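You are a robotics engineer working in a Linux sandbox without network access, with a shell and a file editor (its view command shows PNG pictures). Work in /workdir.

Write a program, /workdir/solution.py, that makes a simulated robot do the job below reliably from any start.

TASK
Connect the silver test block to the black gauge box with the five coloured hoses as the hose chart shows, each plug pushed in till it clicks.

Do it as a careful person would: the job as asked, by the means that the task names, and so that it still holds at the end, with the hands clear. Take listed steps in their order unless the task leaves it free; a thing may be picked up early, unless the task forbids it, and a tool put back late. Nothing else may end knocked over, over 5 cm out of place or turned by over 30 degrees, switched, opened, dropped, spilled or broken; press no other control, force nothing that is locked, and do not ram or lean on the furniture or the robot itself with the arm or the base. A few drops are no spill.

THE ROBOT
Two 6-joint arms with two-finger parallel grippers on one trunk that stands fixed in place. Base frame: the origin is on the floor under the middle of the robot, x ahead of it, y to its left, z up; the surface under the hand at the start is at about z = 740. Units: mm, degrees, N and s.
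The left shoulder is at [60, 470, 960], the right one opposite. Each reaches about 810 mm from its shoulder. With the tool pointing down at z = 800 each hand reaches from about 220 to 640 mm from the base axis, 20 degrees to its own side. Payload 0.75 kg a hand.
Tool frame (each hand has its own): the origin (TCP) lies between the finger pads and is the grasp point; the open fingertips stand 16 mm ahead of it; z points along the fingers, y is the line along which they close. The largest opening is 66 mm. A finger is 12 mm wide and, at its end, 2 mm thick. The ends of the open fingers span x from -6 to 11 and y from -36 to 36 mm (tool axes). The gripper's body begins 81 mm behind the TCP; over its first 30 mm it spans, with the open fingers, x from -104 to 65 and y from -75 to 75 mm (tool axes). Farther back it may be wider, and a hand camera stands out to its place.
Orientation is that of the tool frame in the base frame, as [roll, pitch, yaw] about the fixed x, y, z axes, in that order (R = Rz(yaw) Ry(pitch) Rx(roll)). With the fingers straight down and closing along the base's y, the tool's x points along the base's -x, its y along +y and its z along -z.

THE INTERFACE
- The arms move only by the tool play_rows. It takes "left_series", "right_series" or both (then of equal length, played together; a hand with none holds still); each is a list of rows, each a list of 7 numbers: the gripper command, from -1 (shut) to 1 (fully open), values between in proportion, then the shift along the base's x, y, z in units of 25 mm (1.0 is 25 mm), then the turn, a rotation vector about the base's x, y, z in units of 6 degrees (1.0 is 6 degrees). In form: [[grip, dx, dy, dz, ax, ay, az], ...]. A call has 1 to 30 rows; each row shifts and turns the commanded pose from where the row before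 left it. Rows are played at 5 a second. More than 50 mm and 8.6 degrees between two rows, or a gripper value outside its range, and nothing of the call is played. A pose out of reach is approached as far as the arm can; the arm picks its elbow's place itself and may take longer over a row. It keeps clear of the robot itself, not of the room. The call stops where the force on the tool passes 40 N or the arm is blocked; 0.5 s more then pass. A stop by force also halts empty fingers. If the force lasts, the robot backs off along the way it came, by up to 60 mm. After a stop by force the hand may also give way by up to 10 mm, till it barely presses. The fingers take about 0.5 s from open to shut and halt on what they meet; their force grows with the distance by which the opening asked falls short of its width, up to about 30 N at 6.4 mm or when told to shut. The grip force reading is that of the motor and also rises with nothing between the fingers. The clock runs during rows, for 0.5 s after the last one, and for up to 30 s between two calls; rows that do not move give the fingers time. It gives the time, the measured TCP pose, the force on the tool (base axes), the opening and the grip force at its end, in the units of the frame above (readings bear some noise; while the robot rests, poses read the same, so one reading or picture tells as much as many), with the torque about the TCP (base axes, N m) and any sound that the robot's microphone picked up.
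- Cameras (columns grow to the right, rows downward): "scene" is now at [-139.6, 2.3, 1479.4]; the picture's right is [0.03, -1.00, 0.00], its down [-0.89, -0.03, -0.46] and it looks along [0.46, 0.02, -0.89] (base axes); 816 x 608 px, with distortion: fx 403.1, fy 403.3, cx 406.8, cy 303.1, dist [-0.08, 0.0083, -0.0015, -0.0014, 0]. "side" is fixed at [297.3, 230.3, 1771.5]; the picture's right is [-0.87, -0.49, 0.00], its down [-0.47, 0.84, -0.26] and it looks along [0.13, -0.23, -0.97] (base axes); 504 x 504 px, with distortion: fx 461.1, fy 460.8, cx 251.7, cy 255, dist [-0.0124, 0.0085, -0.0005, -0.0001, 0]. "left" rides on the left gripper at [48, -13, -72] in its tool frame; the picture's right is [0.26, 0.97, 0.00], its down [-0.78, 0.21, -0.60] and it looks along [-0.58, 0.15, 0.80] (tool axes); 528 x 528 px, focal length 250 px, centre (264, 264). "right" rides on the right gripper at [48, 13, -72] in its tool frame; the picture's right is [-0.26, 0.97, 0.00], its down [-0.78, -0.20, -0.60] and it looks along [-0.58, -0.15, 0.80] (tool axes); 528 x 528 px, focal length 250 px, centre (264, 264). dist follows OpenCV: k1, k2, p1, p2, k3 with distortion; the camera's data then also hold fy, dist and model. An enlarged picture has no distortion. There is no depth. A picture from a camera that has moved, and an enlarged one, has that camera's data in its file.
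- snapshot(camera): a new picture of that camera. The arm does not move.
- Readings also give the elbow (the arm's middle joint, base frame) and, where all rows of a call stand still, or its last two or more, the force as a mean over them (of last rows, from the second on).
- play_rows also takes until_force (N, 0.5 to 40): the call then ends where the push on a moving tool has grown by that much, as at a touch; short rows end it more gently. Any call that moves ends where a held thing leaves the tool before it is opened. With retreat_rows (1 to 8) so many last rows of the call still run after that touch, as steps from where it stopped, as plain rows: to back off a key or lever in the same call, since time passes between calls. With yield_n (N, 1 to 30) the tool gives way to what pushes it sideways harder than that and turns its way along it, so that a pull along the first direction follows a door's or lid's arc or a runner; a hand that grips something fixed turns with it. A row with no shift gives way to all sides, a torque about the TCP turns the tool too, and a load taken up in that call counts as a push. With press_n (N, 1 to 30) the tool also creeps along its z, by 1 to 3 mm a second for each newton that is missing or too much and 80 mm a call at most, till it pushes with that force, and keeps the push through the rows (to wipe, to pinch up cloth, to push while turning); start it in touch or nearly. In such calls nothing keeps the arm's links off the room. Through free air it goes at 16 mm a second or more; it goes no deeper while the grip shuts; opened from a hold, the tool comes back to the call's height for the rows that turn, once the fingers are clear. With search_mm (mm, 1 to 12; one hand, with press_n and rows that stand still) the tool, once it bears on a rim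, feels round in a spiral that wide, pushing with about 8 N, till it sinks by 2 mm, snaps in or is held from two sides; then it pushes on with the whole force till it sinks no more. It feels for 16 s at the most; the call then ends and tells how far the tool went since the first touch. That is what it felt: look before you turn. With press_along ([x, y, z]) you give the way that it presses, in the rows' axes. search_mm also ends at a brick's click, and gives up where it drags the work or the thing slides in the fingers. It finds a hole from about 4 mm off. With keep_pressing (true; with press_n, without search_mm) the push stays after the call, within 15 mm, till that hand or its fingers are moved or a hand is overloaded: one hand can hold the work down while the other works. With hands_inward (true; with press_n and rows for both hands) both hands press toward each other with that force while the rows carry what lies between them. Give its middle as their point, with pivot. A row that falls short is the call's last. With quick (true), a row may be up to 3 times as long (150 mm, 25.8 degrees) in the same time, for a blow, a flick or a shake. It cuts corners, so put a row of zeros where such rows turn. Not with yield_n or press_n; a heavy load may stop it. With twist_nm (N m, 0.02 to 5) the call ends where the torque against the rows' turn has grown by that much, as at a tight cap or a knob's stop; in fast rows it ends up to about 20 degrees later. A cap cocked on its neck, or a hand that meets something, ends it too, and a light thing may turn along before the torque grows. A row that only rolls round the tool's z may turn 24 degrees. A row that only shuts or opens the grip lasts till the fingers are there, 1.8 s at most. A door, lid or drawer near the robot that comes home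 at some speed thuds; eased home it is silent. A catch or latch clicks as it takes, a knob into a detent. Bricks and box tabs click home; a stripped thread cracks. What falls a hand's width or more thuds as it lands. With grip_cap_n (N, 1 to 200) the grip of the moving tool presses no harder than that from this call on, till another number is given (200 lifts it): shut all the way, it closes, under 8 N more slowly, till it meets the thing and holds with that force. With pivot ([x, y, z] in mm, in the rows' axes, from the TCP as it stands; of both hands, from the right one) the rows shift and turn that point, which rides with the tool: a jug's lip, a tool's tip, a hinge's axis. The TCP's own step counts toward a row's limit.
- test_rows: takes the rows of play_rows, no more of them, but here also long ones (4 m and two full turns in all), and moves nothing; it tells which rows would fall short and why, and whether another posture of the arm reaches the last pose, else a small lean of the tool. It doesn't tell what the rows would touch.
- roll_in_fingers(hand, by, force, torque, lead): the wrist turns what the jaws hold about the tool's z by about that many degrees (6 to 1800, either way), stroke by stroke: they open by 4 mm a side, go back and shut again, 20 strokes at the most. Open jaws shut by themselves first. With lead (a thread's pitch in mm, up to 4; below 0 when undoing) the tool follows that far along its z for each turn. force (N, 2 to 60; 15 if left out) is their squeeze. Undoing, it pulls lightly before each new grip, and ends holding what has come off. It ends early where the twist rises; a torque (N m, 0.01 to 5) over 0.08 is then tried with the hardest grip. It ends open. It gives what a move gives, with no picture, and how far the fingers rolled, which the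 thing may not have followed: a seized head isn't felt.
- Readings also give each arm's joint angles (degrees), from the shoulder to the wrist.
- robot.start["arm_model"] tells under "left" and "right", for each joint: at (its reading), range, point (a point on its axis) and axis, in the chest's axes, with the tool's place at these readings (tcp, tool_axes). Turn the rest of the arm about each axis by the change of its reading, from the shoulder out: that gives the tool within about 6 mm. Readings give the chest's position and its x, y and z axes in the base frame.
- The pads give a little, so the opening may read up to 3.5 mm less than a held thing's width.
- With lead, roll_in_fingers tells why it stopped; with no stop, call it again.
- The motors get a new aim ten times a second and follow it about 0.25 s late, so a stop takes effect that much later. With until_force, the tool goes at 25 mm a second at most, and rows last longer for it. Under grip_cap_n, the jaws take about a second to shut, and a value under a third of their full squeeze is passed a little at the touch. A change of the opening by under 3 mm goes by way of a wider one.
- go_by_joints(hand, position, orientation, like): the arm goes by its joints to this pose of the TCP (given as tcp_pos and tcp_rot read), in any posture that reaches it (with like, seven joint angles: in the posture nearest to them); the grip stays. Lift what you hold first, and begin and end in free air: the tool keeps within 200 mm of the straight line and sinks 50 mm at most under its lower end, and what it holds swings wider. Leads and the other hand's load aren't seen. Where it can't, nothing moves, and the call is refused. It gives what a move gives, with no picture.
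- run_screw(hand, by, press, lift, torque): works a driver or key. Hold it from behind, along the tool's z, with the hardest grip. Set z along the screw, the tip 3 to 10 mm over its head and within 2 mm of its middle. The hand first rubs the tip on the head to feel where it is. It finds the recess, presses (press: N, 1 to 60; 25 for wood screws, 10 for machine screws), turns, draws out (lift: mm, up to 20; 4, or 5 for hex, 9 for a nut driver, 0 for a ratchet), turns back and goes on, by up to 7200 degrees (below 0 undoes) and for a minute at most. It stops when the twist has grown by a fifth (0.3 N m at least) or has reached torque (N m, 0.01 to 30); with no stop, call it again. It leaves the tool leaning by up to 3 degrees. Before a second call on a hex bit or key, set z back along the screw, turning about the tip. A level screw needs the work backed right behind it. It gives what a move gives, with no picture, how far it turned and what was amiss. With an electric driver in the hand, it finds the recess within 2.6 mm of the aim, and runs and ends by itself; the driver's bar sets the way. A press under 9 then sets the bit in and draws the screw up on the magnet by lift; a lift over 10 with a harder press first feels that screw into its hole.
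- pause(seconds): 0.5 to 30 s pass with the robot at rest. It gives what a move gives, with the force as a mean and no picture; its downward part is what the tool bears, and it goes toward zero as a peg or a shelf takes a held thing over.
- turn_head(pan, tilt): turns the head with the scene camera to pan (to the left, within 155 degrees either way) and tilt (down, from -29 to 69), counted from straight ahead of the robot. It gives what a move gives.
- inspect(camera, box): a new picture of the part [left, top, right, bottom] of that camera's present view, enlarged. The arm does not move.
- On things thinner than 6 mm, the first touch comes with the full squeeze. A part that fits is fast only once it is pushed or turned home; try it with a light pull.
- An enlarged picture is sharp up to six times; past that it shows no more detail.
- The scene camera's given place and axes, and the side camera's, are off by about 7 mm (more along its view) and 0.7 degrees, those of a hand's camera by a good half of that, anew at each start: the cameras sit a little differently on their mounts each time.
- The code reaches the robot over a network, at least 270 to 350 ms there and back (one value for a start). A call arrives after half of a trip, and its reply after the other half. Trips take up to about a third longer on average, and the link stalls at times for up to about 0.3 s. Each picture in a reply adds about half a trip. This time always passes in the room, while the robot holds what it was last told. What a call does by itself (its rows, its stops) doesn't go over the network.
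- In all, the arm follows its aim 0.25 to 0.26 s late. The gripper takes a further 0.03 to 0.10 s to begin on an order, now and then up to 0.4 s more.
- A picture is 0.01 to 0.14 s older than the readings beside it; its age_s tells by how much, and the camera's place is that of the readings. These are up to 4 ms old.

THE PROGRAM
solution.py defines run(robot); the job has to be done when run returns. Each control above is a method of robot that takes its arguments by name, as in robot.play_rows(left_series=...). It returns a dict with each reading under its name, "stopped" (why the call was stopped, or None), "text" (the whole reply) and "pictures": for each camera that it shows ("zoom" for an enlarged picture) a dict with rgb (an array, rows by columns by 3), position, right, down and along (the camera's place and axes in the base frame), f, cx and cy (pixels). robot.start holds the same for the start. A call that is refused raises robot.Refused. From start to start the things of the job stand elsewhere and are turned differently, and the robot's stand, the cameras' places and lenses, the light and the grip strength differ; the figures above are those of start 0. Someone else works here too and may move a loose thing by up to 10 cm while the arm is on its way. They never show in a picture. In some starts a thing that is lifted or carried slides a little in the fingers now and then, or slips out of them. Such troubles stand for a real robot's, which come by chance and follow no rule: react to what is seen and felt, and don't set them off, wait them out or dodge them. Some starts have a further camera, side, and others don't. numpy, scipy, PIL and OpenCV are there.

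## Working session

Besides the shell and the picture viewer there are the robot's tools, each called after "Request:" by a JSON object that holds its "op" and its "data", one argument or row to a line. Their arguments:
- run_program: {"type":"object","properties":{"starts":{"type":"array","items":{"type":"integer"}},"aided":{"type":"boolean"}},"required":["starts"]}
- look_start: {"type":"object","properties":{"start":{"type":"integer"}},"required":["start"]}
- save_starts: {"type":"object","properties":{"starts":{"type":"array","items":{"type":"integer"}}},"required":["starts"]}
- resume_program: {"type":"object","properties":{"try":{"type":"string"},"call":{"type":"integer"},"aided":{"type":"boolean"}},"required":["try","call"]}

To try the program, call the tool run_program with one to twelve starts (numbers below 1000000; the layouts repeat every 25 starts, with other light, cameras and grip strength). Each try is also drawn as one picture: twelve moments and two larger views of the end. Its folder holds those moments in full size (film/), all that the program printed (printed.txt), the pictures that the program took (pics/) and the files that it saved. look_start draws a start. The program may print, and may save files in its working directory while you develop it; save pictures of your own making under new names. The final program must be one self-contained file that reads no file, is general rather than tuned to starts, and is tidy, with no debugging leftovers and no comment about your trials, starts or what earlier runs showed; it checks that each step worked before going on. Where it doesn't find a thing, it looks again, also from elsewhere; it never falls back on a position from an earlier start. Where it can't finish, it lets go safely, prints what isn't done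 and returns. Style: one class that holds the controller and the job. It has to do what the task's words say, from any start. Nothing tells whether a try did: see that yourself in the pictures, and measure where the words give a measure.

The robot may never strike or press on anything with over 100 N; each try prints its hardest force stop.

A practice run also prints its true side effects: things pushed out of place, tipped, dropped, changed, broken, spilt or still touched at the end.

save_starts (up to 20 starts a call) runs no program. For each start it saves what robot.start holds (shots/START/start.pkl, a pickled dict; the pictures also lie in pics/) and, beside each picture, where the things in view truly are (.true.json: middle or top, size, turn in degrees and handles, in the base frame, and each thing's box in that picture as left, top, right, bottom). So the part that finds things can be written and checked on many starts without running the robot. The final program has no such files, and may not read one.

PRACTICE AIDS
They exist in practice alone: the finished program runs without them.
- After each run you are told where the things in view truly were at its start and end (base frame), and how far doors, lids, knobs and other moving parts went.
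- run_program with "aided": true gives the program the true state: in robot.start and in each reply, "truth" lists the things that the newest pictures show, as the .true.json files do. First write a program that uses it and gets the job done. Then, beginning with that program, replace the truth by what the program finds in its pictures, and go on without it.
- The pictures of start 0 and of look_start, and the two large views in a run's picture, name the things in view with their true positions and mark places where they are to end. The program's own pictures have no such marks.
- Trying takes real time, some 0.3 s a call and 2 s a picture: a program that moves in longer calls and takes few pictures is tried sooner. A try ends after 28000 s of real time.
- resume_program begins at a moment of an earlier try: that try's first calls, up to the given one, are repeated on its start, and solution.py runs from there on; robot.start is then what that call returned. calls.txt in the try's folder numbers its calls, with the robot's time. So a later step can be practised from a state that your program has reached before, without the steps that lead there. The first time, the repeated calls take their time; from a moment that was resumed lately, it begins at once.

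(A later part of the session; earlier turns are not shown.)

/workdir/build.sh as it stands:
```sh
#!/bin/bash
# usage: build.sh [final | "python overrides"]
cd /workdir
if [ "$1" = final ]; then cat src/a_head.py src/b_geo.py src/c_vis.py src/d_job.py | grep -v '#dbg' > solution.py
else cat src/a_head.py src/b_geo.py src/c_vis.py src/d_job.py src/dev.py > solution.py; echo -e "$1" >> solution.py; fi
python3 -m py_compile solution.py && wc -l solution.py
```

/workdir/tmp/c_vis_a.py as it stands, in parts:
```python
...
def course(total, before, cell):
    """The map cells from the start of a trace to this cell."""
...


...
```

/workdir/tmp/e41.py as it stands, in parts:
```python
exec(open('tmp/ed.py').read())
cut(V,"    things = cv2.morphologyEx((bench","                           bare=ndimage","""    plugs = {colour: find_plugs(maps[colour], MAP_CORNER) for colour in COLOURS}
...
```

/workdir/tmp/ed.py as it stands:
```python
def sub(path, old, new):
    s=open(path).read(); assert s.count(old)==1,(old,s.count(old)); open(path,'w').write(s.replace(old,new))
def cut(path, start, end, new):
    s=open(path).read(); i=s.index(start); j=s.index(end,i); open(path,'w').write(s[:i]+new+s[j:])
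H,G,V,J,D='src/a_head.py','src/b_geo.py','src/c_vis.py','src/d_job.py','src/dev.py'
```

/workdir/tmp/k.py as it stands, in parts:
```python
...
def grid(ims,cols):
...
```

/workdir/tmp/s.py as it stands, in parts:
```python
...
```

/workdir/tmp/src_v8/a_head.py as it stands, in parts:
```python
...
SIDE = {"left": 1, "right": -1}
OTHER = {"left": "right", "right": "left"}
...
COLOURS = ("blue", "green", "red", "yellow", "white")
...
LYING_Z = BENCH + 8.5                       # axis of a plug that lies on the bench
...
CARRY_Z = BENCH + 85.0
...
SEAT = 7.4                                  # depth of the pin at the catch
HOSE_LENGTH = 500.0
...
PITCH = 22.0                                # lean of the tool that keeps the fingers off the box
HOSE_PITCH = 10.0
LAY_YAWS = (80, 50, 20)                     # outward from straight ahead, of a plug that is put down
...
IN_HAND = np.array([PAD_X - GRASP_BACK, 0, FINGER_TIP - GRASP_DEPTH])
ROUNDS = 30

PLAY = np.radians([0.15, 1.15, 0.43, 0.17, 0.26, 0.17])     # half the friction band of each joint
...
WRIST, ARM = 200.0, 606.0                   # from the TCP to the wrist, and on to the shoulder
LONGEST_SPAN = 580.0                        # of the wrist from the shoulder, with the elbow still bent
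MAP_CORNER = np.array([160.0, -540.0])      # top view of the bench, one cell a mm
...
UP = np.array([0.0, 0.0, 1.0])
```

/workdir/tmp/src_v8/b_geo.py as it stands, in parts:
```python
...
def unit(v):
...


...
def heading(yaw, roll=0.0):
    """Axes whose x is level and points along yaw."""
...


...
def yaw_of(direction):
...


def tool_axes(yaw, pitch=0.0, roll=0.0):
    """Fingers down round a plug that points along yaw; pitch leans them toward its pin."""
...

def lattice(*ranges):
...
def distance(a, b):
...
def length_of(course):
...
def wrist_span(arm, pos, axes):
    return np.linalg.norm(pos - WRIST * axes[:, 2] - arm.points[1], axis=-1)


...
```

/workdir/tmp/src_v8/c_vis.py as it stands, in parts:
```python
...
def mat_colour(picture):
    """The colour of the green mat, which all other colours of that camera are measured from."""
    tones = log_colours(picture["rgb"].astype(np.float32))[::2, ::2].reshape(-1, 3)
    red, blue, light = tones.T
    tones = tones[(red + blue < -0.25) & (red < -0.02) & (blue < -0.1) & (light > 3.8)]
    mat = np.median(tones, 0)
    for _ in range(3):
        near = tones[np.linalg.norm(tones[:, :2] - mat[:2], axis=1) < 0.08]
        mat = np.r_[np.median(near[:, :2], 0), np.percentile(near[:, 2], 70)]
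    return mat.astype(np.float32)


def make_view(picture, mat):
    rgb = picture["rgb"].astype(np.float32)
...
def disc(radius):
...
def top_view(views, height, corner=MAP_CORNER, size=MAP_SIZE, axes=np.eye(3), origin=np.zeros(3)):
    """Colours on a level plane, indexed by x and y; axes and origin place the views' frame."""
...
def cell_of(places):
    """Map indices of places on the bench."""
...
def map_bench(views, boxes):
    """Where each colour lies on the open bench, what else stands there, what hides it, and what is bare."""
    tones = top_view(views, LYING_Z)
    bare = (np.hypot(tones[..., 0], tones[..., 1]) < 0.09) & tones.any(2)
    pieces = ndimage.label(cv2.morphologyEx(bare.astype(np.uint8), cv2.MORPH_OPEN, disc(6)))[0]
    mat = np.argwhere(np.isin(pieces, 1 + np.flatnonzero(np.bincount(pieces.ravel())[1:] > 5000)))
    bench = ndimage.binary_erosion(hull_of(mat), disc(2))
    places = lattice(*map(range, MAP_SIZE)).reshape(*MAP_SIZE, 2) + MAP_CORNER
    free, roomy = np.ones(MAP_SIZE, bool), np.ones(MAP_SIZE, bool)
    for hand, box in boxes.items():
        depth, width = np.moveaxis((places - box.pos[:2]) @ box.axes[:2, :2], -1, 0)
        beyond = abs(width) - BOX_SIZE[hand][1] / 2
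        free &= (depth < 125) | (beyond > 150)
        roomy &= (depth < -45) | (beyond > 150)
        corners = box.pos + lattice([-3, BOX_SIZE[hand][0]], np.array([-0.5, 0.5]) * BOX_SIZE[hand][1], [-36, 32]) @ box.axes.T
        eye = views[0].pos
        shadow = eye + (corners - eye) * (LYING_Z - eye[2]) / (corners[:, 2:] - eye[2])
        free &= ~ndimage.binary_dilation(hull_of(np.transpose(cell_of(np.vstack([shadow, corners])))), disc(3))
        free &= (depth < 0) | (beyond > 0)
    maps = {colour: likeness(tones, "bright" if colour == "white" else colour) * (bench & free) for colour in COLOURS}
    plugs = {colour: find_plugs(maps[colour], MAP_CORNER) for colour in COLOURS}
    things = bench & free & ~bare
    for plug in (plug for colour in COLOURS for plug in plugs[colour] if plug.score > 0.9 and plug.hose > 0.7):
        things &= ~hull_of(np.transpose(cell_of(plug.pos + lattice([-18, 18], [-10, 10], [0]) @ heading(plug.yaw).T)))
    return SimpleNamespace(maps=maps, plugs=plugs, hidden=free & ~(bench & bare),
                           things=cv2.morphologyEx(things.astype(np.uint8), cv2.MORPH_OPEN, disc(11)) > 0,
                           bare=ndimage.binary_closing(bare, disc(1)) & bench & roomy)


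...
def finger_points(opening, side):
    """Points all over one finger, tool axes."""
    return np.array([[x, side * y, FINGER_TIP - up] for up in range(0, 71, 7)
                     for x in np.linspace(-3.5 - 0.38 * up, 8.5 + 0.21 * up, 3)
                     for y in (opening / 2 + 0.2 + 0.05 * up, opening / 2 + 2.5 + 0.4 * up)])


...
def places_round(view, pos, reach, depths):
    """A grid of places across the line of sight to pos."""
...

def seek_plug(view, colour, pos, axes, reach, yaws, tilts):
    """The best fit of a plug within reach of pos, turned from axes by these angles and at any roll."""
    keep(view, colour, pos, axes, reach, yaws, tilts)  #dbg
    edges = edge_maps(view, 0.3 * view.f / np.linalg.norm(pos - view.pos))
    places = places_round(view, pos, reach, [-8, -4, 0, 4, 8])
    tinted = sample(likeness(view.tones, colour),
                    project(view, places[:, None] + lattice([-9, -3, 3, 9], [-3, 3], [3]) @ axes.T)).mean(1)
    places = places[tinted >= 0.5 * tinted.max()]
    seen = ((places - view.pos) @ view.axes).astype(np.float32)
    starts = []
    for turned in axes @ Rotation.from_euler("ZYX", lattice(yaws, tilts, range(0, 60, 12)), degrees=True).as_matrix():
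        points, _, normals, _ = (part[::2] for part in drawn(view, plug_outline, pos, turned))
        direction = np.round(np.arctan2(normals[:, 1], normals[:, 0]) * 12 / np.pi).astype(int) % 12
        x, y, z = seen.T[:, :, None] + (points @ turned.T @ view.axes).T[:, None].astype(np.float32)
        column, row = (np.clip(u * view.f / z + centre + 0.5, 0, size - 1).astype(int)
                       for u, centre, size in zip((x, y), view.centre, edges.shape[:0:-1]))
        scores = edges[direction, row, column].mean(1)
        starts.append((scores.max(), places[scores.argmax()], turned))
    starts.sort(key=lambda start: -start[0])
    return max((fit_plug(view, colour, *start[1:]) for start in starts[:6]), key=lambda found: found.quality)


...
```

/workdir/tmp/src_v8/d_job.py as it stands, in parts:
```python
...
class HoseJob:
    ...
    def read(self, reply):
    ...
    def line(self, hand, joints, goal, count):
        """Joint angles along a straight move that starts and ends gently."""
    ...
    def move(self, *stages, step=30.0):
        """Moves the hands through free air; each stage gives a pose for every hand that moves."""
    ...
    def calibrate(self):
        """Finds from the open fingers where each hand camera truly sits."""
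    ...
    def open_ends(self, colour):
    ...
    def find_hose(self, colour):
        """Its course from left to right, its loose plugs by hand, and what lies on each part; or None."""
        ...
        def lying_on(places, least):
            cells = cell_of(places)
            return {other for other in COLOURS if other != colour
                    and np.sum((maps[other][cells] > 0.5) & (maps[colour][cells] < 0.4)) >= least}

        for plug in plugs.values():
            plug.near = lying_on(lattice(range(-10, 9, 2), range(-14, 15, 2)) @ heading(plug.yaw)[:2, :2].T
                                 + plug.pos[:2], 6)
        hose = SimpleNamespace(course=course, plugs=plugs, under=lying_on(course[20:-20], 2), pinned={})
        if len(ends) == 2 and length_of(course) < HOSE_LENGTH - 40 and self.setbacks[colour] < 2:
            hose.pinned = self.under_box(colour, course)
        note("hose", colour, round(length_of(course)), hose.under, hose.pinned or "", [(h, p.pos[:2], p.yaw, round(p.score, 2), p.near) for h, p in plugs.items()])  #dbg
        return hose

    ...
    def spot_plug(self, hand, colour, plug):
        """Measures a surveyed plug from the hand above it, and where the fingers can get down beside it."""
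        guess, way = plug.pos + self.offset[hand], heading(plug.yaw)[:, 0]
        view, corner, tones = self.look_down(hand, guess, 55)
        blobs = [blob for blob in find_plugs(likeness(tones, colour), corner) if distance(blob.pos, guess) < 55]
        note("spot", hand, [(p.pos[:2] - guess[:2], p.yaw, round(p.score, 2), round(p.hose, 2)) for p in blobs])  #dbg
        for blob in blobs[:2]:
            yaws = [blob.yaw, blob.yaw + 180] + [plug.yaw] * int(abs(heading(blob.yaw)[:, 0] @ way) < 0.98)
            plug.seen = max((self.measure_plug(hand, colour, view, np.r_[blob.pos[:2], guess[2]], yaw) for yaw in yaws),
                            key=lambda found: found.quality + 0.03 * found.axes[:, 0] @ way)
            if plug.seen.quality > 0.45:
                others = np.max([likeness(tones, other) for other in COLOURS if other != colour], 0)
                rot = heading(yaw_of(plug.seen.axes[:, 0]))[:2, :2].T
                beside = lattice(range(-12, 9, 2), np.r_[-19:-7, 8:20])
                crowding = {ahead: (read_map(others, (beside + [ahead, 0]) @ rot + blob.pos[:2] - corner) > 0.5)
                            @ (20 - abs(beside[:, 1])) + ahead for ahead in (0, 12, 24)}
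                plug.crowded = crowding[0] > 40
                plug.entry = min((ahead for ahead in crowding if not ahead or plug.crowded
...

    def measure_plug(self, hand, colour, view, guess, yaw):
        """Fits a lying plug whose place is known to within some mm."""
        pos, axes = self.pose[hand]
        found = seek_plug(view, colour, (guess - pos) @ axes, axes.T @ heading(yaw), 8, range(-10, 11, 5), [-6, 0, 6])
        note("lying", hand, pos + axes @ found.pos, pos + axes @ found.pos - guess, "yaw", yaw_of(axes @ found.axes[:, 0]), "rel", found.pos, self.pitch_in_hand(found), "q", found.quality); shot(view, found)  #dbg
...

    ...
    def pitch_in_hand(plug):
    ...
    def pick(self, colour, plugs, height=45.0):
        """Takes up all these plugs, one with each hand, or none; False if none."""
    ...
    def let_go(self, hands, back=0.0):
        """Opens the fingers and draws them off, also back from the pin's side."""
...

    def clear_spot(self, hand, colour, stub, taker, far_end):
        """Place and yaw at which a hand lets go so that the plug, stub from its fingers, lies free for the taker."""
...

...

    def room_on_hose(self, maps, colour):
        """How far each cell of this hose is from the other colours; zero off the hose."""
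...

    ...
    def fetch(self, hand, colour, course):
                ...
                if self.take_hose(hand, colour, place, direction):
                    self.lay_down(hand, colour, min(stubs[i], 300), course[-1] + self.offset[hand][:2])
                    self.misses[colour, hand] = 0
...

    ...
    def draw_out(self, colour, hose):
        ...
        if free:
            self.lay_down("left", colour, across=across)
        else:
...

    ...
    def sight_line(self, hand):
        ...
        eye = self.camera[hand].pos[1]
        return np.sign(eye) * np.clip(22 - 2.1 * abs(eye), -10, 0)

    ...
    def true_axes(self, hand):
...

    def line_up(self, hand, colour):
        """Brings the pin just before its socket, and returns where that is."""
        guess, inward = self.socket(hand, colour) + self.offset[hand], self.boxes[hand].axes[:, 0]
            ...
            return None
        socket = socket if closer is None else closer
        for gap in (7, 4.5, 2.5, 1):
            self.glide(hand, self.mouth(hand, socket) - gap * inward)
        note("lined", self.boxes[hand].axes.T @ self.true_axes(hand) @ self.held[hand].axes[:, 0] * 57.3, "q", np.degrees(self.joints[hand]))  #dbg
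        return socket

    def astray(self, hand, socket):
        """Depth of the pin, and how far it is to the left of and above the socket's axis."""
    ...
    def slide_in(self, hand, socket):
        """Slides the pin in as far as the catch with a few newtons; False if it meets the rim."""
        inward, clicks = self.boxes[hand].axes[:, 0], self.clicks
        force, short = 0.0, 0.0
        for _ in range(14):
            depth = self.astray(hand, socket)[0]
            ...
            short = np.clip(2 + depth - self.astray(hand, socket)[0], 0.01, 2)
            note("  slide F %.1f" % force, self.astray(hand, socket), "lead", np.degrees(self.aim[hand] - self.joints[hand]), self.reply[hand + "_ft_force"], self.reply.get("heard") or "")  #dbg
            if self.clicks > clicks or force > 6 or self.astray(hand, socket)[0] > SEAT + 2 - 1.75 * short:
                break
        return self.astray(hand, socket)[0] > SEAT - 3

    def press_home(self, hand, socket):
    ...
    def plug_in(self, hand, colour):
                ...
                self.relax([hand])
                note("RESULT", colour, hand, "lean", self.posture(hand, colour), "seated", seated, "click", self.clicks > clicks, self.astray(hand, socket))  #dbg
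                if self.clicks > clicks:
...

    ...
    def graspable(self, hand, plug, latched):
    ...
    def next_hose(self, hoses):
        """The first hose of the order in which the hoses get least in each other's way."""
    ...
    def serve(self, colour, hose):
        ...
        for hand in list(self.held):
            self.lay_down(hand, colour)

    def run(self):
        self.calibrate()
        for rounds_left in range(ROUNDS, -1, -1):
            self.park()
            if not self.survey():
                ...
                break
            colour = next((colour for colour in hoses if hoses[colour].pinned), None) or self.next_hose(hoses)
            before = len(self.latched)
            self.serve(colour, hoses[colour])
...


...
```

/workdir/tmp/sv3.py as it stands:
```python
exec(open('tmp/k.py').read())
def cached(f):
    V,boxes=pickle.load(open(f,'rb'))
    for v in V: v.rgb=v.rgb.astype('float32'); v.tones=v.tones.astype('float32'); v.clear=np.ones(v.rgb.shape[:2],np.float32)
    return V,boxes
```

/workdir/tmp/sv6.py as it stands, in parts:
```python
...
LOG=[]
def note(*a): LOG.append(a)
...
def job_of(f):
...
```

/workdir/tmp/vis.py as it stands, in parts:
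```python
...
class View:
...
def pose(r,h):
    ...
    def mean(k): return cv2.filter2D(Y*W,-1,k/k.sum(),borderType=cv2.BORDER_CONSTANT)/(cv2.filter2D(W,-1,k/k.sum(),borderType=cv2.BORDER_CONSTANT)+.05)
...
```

View /workdir/tmp/a.png

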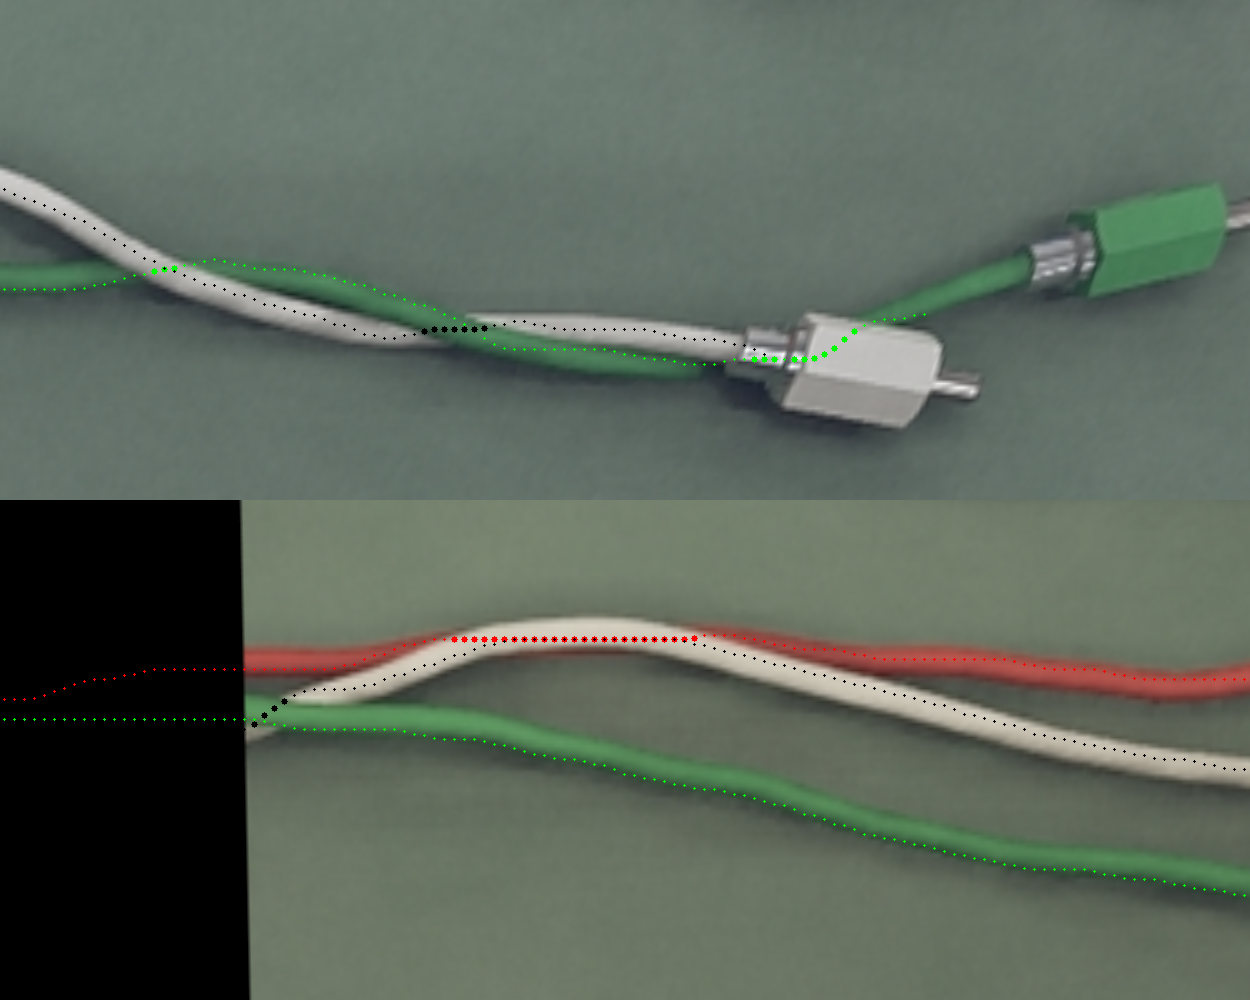

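```bash
cd /workdir; python3 tmp/s.py 024 7 9 11 | cut -c1-300; python3 tmp/s.py 027 22| cut -c1-300; ls tmp/sc | grep "024_start7_\|024_start9_\|024_start11_\|027_start22_" | tr '\n' ' '
```

```text
7 [10.6 red] L+@62.0(5.3,-2.4,2.7) Rs@110.8(18.0,0.4,7.5) R+@144.9(11.6,-1.1,-0.9) [154.5 white] Lx@203.8(-2.4,-2.9,-2.4) L+ R+ [279.7 green] L+@339.1(12.7,1.3,0.1) R+ [383.1 yellow] STOPPED@401.9 EMPTY@401.9 R+ [444.7 blue] L+ R+@535.2(10.7,-1.6,1.0) [545.0 yellow] L+
9 [10.6 green] L+ R+ [115.8 blue] L+ R+ [216.6 yellow] L+@273.8(11.5,0.3,0.1) R+@309.1(11.8,-0.2,0.8) [318.2 white] L+ R+@426.4(19.0,-7.4,15.0) [435.7 red] L+ R+
11 [10.5 yellow] L+ R+ [103.6 white] L+ R+@201.0(14.9,-2.4,3.4) [210.9 green] L+ R+ [309.1 red] L+ R+ [403.9 blue] L+@457.8(13.7,0.4,-0.3) R+
22 [10.9 blue] L+ R+ [113.7 yellow] FETCH@113.7 LAY@129.5 [144.7 yellow] R+ L+ [250.7 red] STOPPED@275.4 R+ L+ [366.7 green] MISSED@395.0 [403.1 white] L+@470.8(12.0,0.3,0.1) R+ [512.0 green] L+ R+
024_start11_0010.pkl 024_start11_0104.pkl 024_start11_0211.pkl 024_start11_0309.pkl 024_start11_0404.pkl 024_start7_0011.pkl 024_start7_0154.pkl 024_start7_0280.pkl 024_start7_0383.pkl 024_start7_0445.pkl 024_start7_0545.pkl 024_start9_0011.pkl 024_start9_0116.pkl 024_start9_0217.pkl 024_start9_0318.pkl 024_start9_0436.pkl 027_start22_0011.pkl 027_start22_0114.pkl 027_start22_0145.pkl 027_start22_0251.pkl 027_start22_0367.pkl 027_start22_0403.pkl 027_start22_0512.pkl 027_start22_0625.pkl 
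```

```bash
cd /workdir && python3 tmp/sv.py 2 640 024_start7:10,445 024_start9:10,318 024_start11:10,404 027_start22:10,114
```

```text
(no output)
```

View /workdir/tmp/a.png

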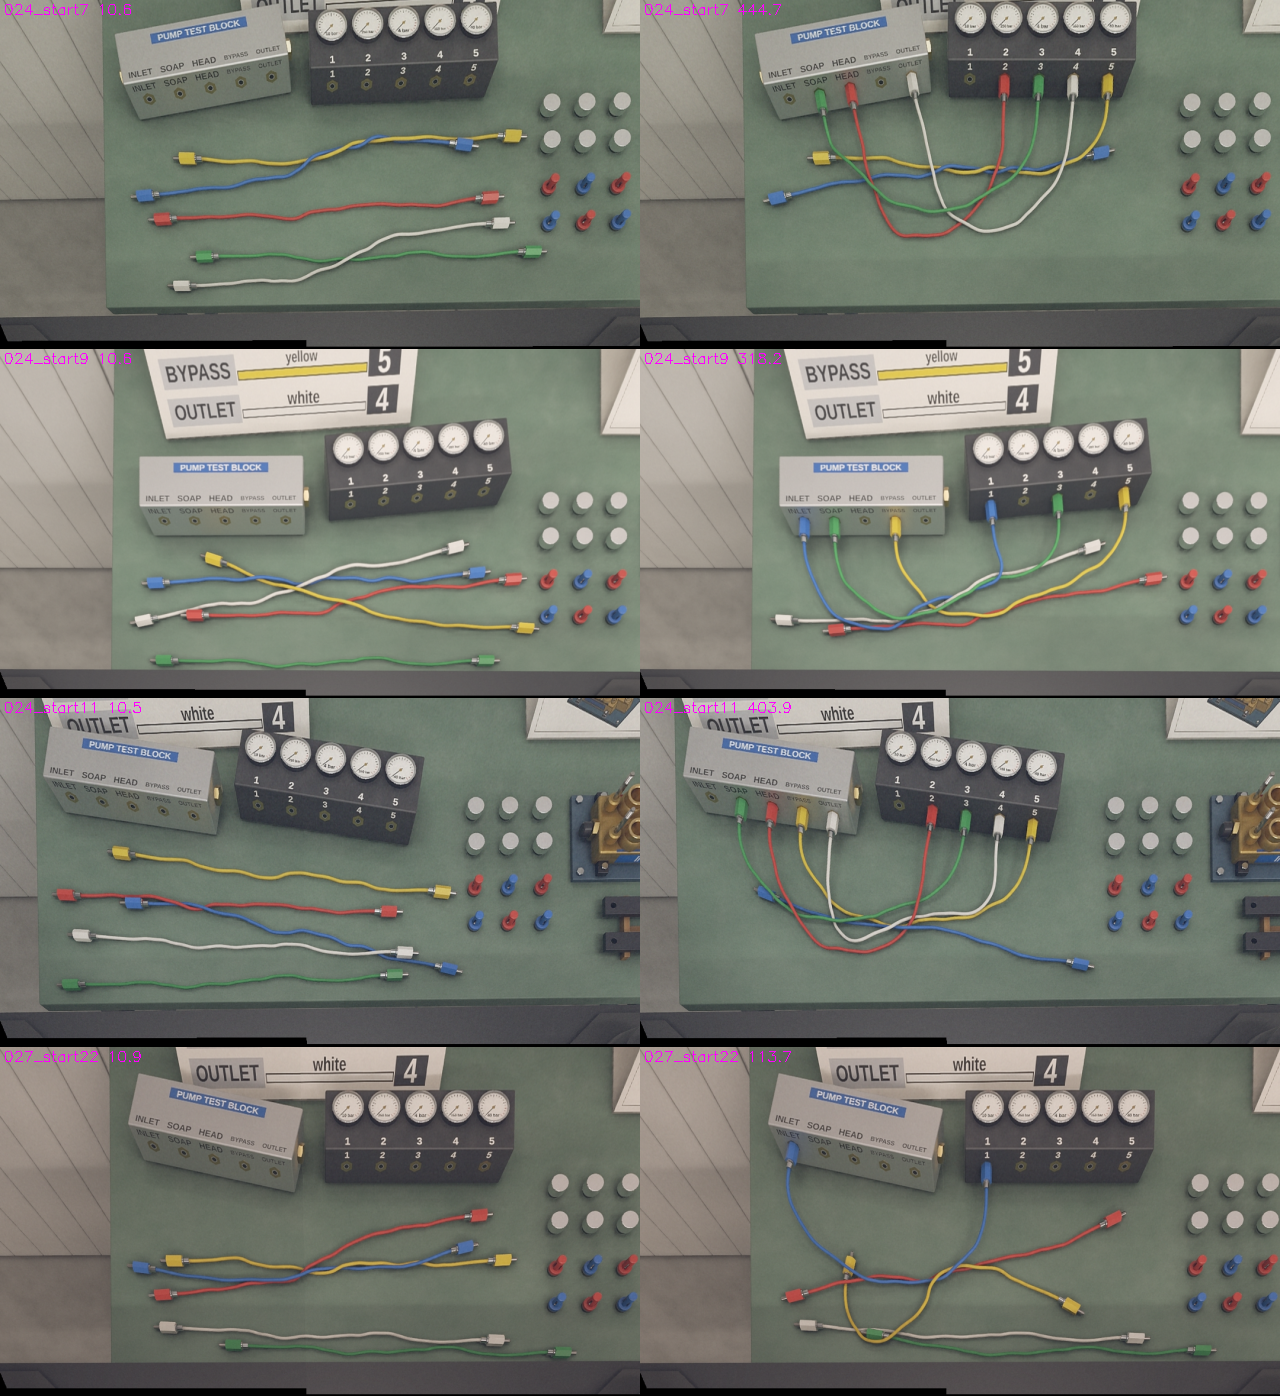

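```bash
cd /workdir && cat > tmp/e1.py <<'EOF'
exec(open('tmp/ed.py').read())
sub(V,"opening / 2 + 0.2 + 0.05 * up","opening / 2 + 0.2 + 0.09 * up")
sub(J,"np.clip(22 - 2.1 * abs(eye), -10, 0)","np.clip(21 - 2.1 * abs(eye), -18, 0)")
# wider depth search
sub(V,'''def seek_plug(view, colour, pos, axes, reach, yaws, tilts):
    """The best fit of a plug within reach of pos, turned from axes by these angles and at any roll."""''',
'''def seek_plug(view, colour, pos, axes, reach, yaws, tilts, depth=8):
    """The best fit of a plug within reach and depth of pos, turned from axes by these angles and at any roll."""''')
sub(V,"places_round(view, pos, reach, [-8, -4, 0, 4, 8])","places_round(view, pos, reach, range(-depth, depth + 1, 4))")
sub(J,'''    def measure_plug(self, hand, colour, view, guess, yaw):
        """Fits a lying plug whose place is known to within some mm."""
        pos, axes = self.pose[hand]
        found = seek_plug(view, colour, (guess - pos) @ axes, axes.T @ heading(yaw), 8, range(-10, 11, 5), [-6, 0, 6])''',
'''    def measure_plug(self, hand, colour, view, guess, yaw, depth=8):
        """Fits a lying plug whose place is known to within some mm, and to within depth along the view."""
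        pos, axes = self.pose[hand]
        found = seek_plug(view, colour, (guess - pos) @ axes, axes.T @ heading(yaw), 8, range(-10, 11, 5),
                          [-6, 0, 6], depth)''')
sub(J,'''            plug.seen = max((self.measure_plug(hand, colour, view, np.r_[blob.pos[:2], guess[2]], yaw) for yaw in yaws),
                            key=lambda found: found.quality + 0.03 * found.axes[:, 0] @ way)''',
'''            place = np.r_[blob.pos[:2], guess[2]]
            plug.seen = max((self.measure_plug(hand, colour, view, place, yaw, 28) for yaw in yaws),
                            key=lambda found: found.quality + 0.03 * found.axes[:, 0] @ way)''')
# retry with what the pin has felt
sub(J,'''    def line_up(self, hand, colour):
        """Brings the pin just before its socket, and returns where that is."""''',
'''    def line_up(self, hand, colour, farther):
        """Brings the pin just before its socket, taken to be farther off than it looks; returns its place."""''')
sub(J,'''        socket = socket if closer is None else closer
''','''        socket = socket if closer is None else closer
        sight = socket - self.pose[hand][0] - self.true_axes(hand) @ self.camera[hand].pos
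        socket = socket + farther * sight / (sight @ inward)
''')
sub(J,'''        """Slides the pin in as far as the catch with a few newtons; False if it meets the rim."""
        inward, clicks = self.boxes[hand].axes[:, 0], self.clicks
        force, short = 0.0, 0.0
''','''        """Slides the pin in as far as the catch with a few newtons; returns the depth at which it first stuck."""
        inward, clicks = self.boxes[hand].axes[:, 0], self.clicks
        force, short, stuck = 0.0, 0.0, SEAT
''')
sub(J,'''            note("  slide F''','''            stuck = min(stuck, depth) if short > 1.5 else stuck
            note("  slide F''')
sub(J,"        return self.astray(hand, socket)[0] > SEAT - 3\n","        return stuck\n")
sub(J,'''        for _ in range(3):
            clicks = self.clicks
            socket = self.line_up(hand, colour)
            if socket is not None:
                seated = self.slide_in(hand, socket)
                if seated and self.clicks == clicks:
''','''        farther = 0.0
        for _ in range(3):
            clicks = self.clicks
            socket = self.line_up(hand, colour, farther)
            if socket is not None:
                stuck = self.slide_in(hand, socket)
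                seated = self.astray(hand, socket)[0] > SEAT - 3
                if not seated:
                    farther += np.clip(stuck, -4, 2)
                elif self.clicks == clicks:
''')
sub(J,'"seated", seated, "click"','"stuck", stuck, "seated", seated, "click"')
# crossings with their places
sub(J,'''            cells = cell_of(places)
            return {other for other in COLOURS if other != colour
                    and np.sum((maps[other][cells] > 0.5) & (maps[colour][cells] < 0.4)) >= least}
''','''            cells = cell_of(places)
            covered = {other: places[(maps[other][cells] > 0.5) & (maps[colour][cells] < 0.4)] for other in COLOURS}
            return {other: part for other, part in covered.items() if len(part) >= least}
''')
sub(J,'round(length_of(course)), hose.under, hose.pinned or "", [(h, p.pos[:2], p.yaw, round(p.score, 2), p.near)','round(length_of(course)), list(hose.under), hose.pinned or "", [(h, p.pos[:2], p.yaw, round(p.score, 2), list(p.near))')
sub(V,'''    return SimpleNamespace(maps=maps, plugs=plugs, hidden=free & ~(bench & bare),
                           things=cv2.morphologyEx(things.astype(np.uint8), cv2.MORPH_OPEN, disc(11)) > 0,
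                           bare=ndimage.binary_closing(bare, disc(1)) & bench & roomy)''',
'''    things = cv2.morphologyEx(things.astype(np.uint8), cv2.MORPH_OPEN, disc(11)) > 0
    return SimpleNamespace(maps=maps, plugs=plugs, things=things, hidden=free & ~(bench & bare), safe=bench & ~things,
                           roomy=roomy, bare=ndimage.binary_closing(bare, disc(1)))''')
cut(J,"    def clear_spot(","    def room_on_hose(",'''    def room_for_plug(self, hands, colour, spots, yaws):
        """Scores spots by how far a plug would lie from other hoses and from danger, within reach of these hands."""
        bench = self.bench
        own, usable = ndimage.binary_dilation(bench.maps[colour] > 0.4, disc(4)), bench.safe & bench.roomy
        room = (np.minimum(ndimage.distance_transform_edt(usable & (bench.bare | own)), 40)
                + 4 * np.minimum(ndimage.distance_transform_edt(usable), 25))
        axes = np.array([tool_axes(yaw, PITCH) for yaw in yaws])
        ways = unit(axes[..., 2] * [1, 1, 0])
        score = np.min([room[cell_of(spots + k * ways)] for k in (-20, 0, 20, 35)], 0)
        for hand in hands:
            score -= 0.5 * np.maximum(0, wrist_span(self.arms[hand], spots, axes) - (LONGEST_SPAN - 45))
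        return score

    def clear_spot(self, hand, colour, stub=0.0, far_end=None, across=False):
        """Place and yaw at which a hand lets go so that the plug, stub from its fingers, lies free on its side."""
        other, now = OTHER[hand], self.pose[hand][0] - self.offset[hand]
        taker = other if across else hand
        choices = lattice(range(280, 521, 10), SIDE[taker] * np.arange(-20, 360, 10), SIDE[taker] * np.array(LAY_YAWS))
        spots, yaws = np.c_[choices[:, :2], np.full(len(choices), LYING_Z)], choices[:, 2]
        places = spots - stub * np.array([heading(yaw)[:, 0] for yaw in yaws])
        score = self.room_for_plug((hand, taker), colour, spots, yaws) + 0.1 * abs(yaws)
        score -= 0.05 * distance(spots, [340, 200 * SIDE[taker]]) + np.maximum(0, 270 - places[:, 0])
        if other in self.held or (colour, other) in self.latched:
            anchor = self.pose[other][0] if other in self.held else self.socket(other, colour)
            score -= 3 * np.maximum(0, distance(places, anchor) + stub - (HOSE_LENGTH - 60))
        elif far_end is not None:
            # The stiff hose pushes its other plug on, which must not get off the bench or into other things.
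            beyond = far_end + np.outer(range(200), unit(far_end - now[:2]))
            leeway = np.cumprod(ndimage.binary_erosion(self.bench.safe, disc(12))[cell_of(beyond)]).sum()
            score -= 2 * np.maximum(0, distance(now, far_end) - max(10, leeway - 20) - distance(places, far_end))
        return places[score.argmax()], yaws[score.argmax()]

    def lay_down(self, hand, place, yaw):
        """Puts down the plug or hose that the hand holds, at a surveyed place."""
        if self.reply[f"{hand}_finger_gap"] > 1.5:
            pitch = np.clip(self.pitch_in_hand(self.held[hand]), -10, 30) if hand in self.held else HOSE_PITCH
            note("LAY", hand, place, yaw)  #dbg
            start, spot, axes = self.pose[hand][0], place + self.offset[hand] * [1, 1, 0], tool_axes(yaw, pitch)
            height = np.clip(0.5 * distance(spot, start), 45, 90)
            lifted = start + 0.3 * height * unit((spot - start) * [1, 1, 0]) + UP * max(0, spot[2] + height - start[2])
            if self.move({hand: (lifted, self.pose[hand][1])}, {hand: (spot + height * UP, axes)}, step=20):
                self.move({hand: (spot + 14 * UP, axes)}, step=15)
            else:
                self.move({hand: (np.r_[self.pose[hand][0][:2], CARRY_Z], self.pose[hand][1])}, step=15)
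        self.let_go([hand])

    def twisted_ends(self, hoses):
        """For loose hoses that are wound round each other: the ends on top, each with the spot that unwinds it."""
        loose = [colour for colour in hoses if len(self.open_ends(colour)) == 2]
        for colour, other in permutations(loose, 2):
            upper, lower = hoses[colour], hoses[other]
            if other not in upper.under or colour not in lower.under:
                continue
            for hand, plug in upper.plugs.items():
                pivot, last = (places[np.argmax(SIDE[hand] * places[:, 1])]
                               for places in (upper.under[other], lower.under[colour]))
                between = upper.course[(upper.course[:, 1] - pivot[1]) * (upper.course[:, 1] - last[1]) < 0]
                if SIDE[hand] * (last - pivot)[1] < 20 or not self.graspable(hand, plug, self.latched):
                    continue
                stub, yaws = distance(plug.pos, pivot), yaw_of(plug.pos[:2] - pivot) + np.arange(-60, 61, 2)
                spots = np.r_[pivot, LYING_Z] + 0.97 * stub * np.array([heading(yaw)[:, 0] for yaw in yaws])
                beside, ahead = (places - lower.course[cdist(places, lower.course).argmin(1)]
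                                 for places in (between, spots[:, :2]))
                score = (self.room_for_plug([hand], colour, spots, yaws) - 0.2 * distance(spots, plug.pos)
                         - 4 * np.maximum(0, 32 - ahead @ unit(beside.mean(0))) - np.maximum(0, 250 - spots[:, 0]))
                best = score.argmax()
                note("twist", colour, other, hand, pivot, last, beside.mean(0), stub, spots[best], yaws[best], score[best])  #dbg
                if score[best] > 50:
                    yield SimpleNamespace(colour=colour, hand=hand, plug=plug, spot=spots[best], yaw=yaws[best],
                                          score=score[best] - 0.1 * stub)

    def untwist(self, hoses):
        """Takes half a turn out of two hoses, since one would drag the other along; False if none need it."""
        end = max(self.twisted_ends(hoses), key=lambda end: end.score, default=None)
        if end and self.pick(end.colour, {end.hand: end.plug}, height=30):
            note("UNTWIST", end.colour, end.hand)  #dbg
            self.lay_down(end.hand, end.spot, end.yaw)
        return bool(end)

''')
sub(J,"self.lay_down(hand, colour, min(stubs[i], 300), course[-1] + self.offset[hand][:2])","self.lay_down(hand, *self.clear_spot(hand, colour, min(stubs[i], 300), course[-1]))")
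sub(J,'self.lay_down("left", colour, across=across)','self.lay_down("left", *self.clear_spot("left", colour, across=across))')
sub(J,"            self.lay_down(hand, colour)\n","            self.lay_down(hand, *self.clear_spot(hand, colour))\n")
sub(J,'''            colour = next((colour for colour in hoses if hoses[colour].pinned), None) or self.next_hose(hoses)
''','''            pinned = [colour for colour in hoses if hoses[colour].pinned]
            if not pinned and untwistings < UNTWISTINGS and self.untwist(hoses):
                untwistings += 1
                continue
            colour = pinned[0] if pinned else self.next_hose(hoses)
''')
sub(J,'''        self.calibrate()
        for rounds_left''','''        self.calibrate()
        untwistings = 0
        for rounds_left''')
sub(H,"ROUNDS = 30\n","ROUNDS, UNTWISTINGS = 30, 5\n")
sub(G,"pos - WRIST * axes[:, 2] - arm.points[1]","pos - WRIST * axes[..., 2] - arm.points[1]")
EOF
python3 tmp/e1.py && ./build.sh "ROUNDS=16" && cat > tmp/sv9.py <<'EOF'
exec(open('tmp/sv6.py').read().split("if __name__")[0])
ims=[]
for pat in sys.argv[1:]:
    f=sorted(glob.glob(f'tmp/sc/{pat}*.pkl'))[0]; j,V=job_of(f); H={c:j.find_hose(c) for c in COLOURS if j.open_ends(c)}; H={c:h for c,h in H.items() if h}
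    LOG.clear(); t=time.time(); E=list(j.twisted_ends(H)); print(f,time.time()-t)
    for l in LOG: print('  ',*l)
    W=[SimpleNamespace(**{**vars(v),'tones':v.rgb}) for v in V]; im=np.clip(255*(top_view(W,LYING_Z)/255)**0.8,0,255).astype('uint8').copy()
    for e in sorted(E,key=lambda e:-e.score)[:1]:
        a,b=[tuple((p[:2]-MAP_CORNER)[::-1].astype(int).tolist()) for p in (e.plug.pos,e.spot)]; cv2.arrowedLine(im,a,b,(255,0,255),2)
        cv2.line(im,b,tuple(((e.spot+25*heading(e.yaw)[:,0])[:2]-MAP_CORNER)[::-1].astype(int).tolist()),(0,255,255),2)
    ims.append(cv2.resize(im[::-1,::-1,::-1][160:],(800,319),interpolation=cv2.INTER_AREA))
grid(ims,2)
EOF
python3 tmp/sv9.py 024_start7_ 024_start11_ 039_start18_ 027_start22_
```

```text
1703 solution.py
tmp/sc/024_start7_0011.pkl 0.12612700462341309
   twist blue yellow right [ 514. -130.] [ 516. -238.] [-5.89 -0.19] 115.43396380615195 [ 470.3  -233.09  748.5 ] -112.96974072811031 120.07084166275611
   twist blue yellow left [500. -40.] [478.  20.] [6.46 2.62] 344.88983748437704 [478.1  293.83 748.5 ] 93.75419901152563 34.527910275979195
tmp/sc/024_start11_0010.pkl 0.12804698944091797
   twist blue red right [402.4 234. ] [396.4 194. ] [ 5.07 -0.95] 466.4964737272941 [ 403.85 -218.5   748.5 ] -89.815807429434 11.75487588073078
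   twist red blue left [394. 198.] [401.2 244. ] [-4.91  1.  ] 231.14713928578047 [308.96 405.46 748.5 ] 112.28940686250037 97.92663810054086
tmp/sc/039_start18_0011.pkl 0.12432050704956055
   twist white green left [ 273.6 -310. ] [ 285.6 -256. ] [-6.12  1.62] 459.12368703868896 [246.94 134.55 748.5 ] 93.43221045634775 104.73914471575056
   twist white green right [ 274.4 -322. ] [ 273.6 -396. ] [ 3.03 -0.44] 77.4568266842891 [ 309.41 -388.48  748.5 ] -62.22582906442575 117.71370105646139
tmp/sc/027_start22_0011.pkl 0.11777186393737793
   twist blue yellow left [376.4 -30. ] [370.  24.] [5.   0.54] 331.0005438061998 [465.46 278.47 748.5 ] 73.89614069469799 121.74360988414506
   twist blue yellow right [376. -36.] [ 382. -168.] [-6.1  -0.25] 213.88314566603887 [ 330.81 -238.48  748.5 ] -102.58171758308085 123.87126373873487
```

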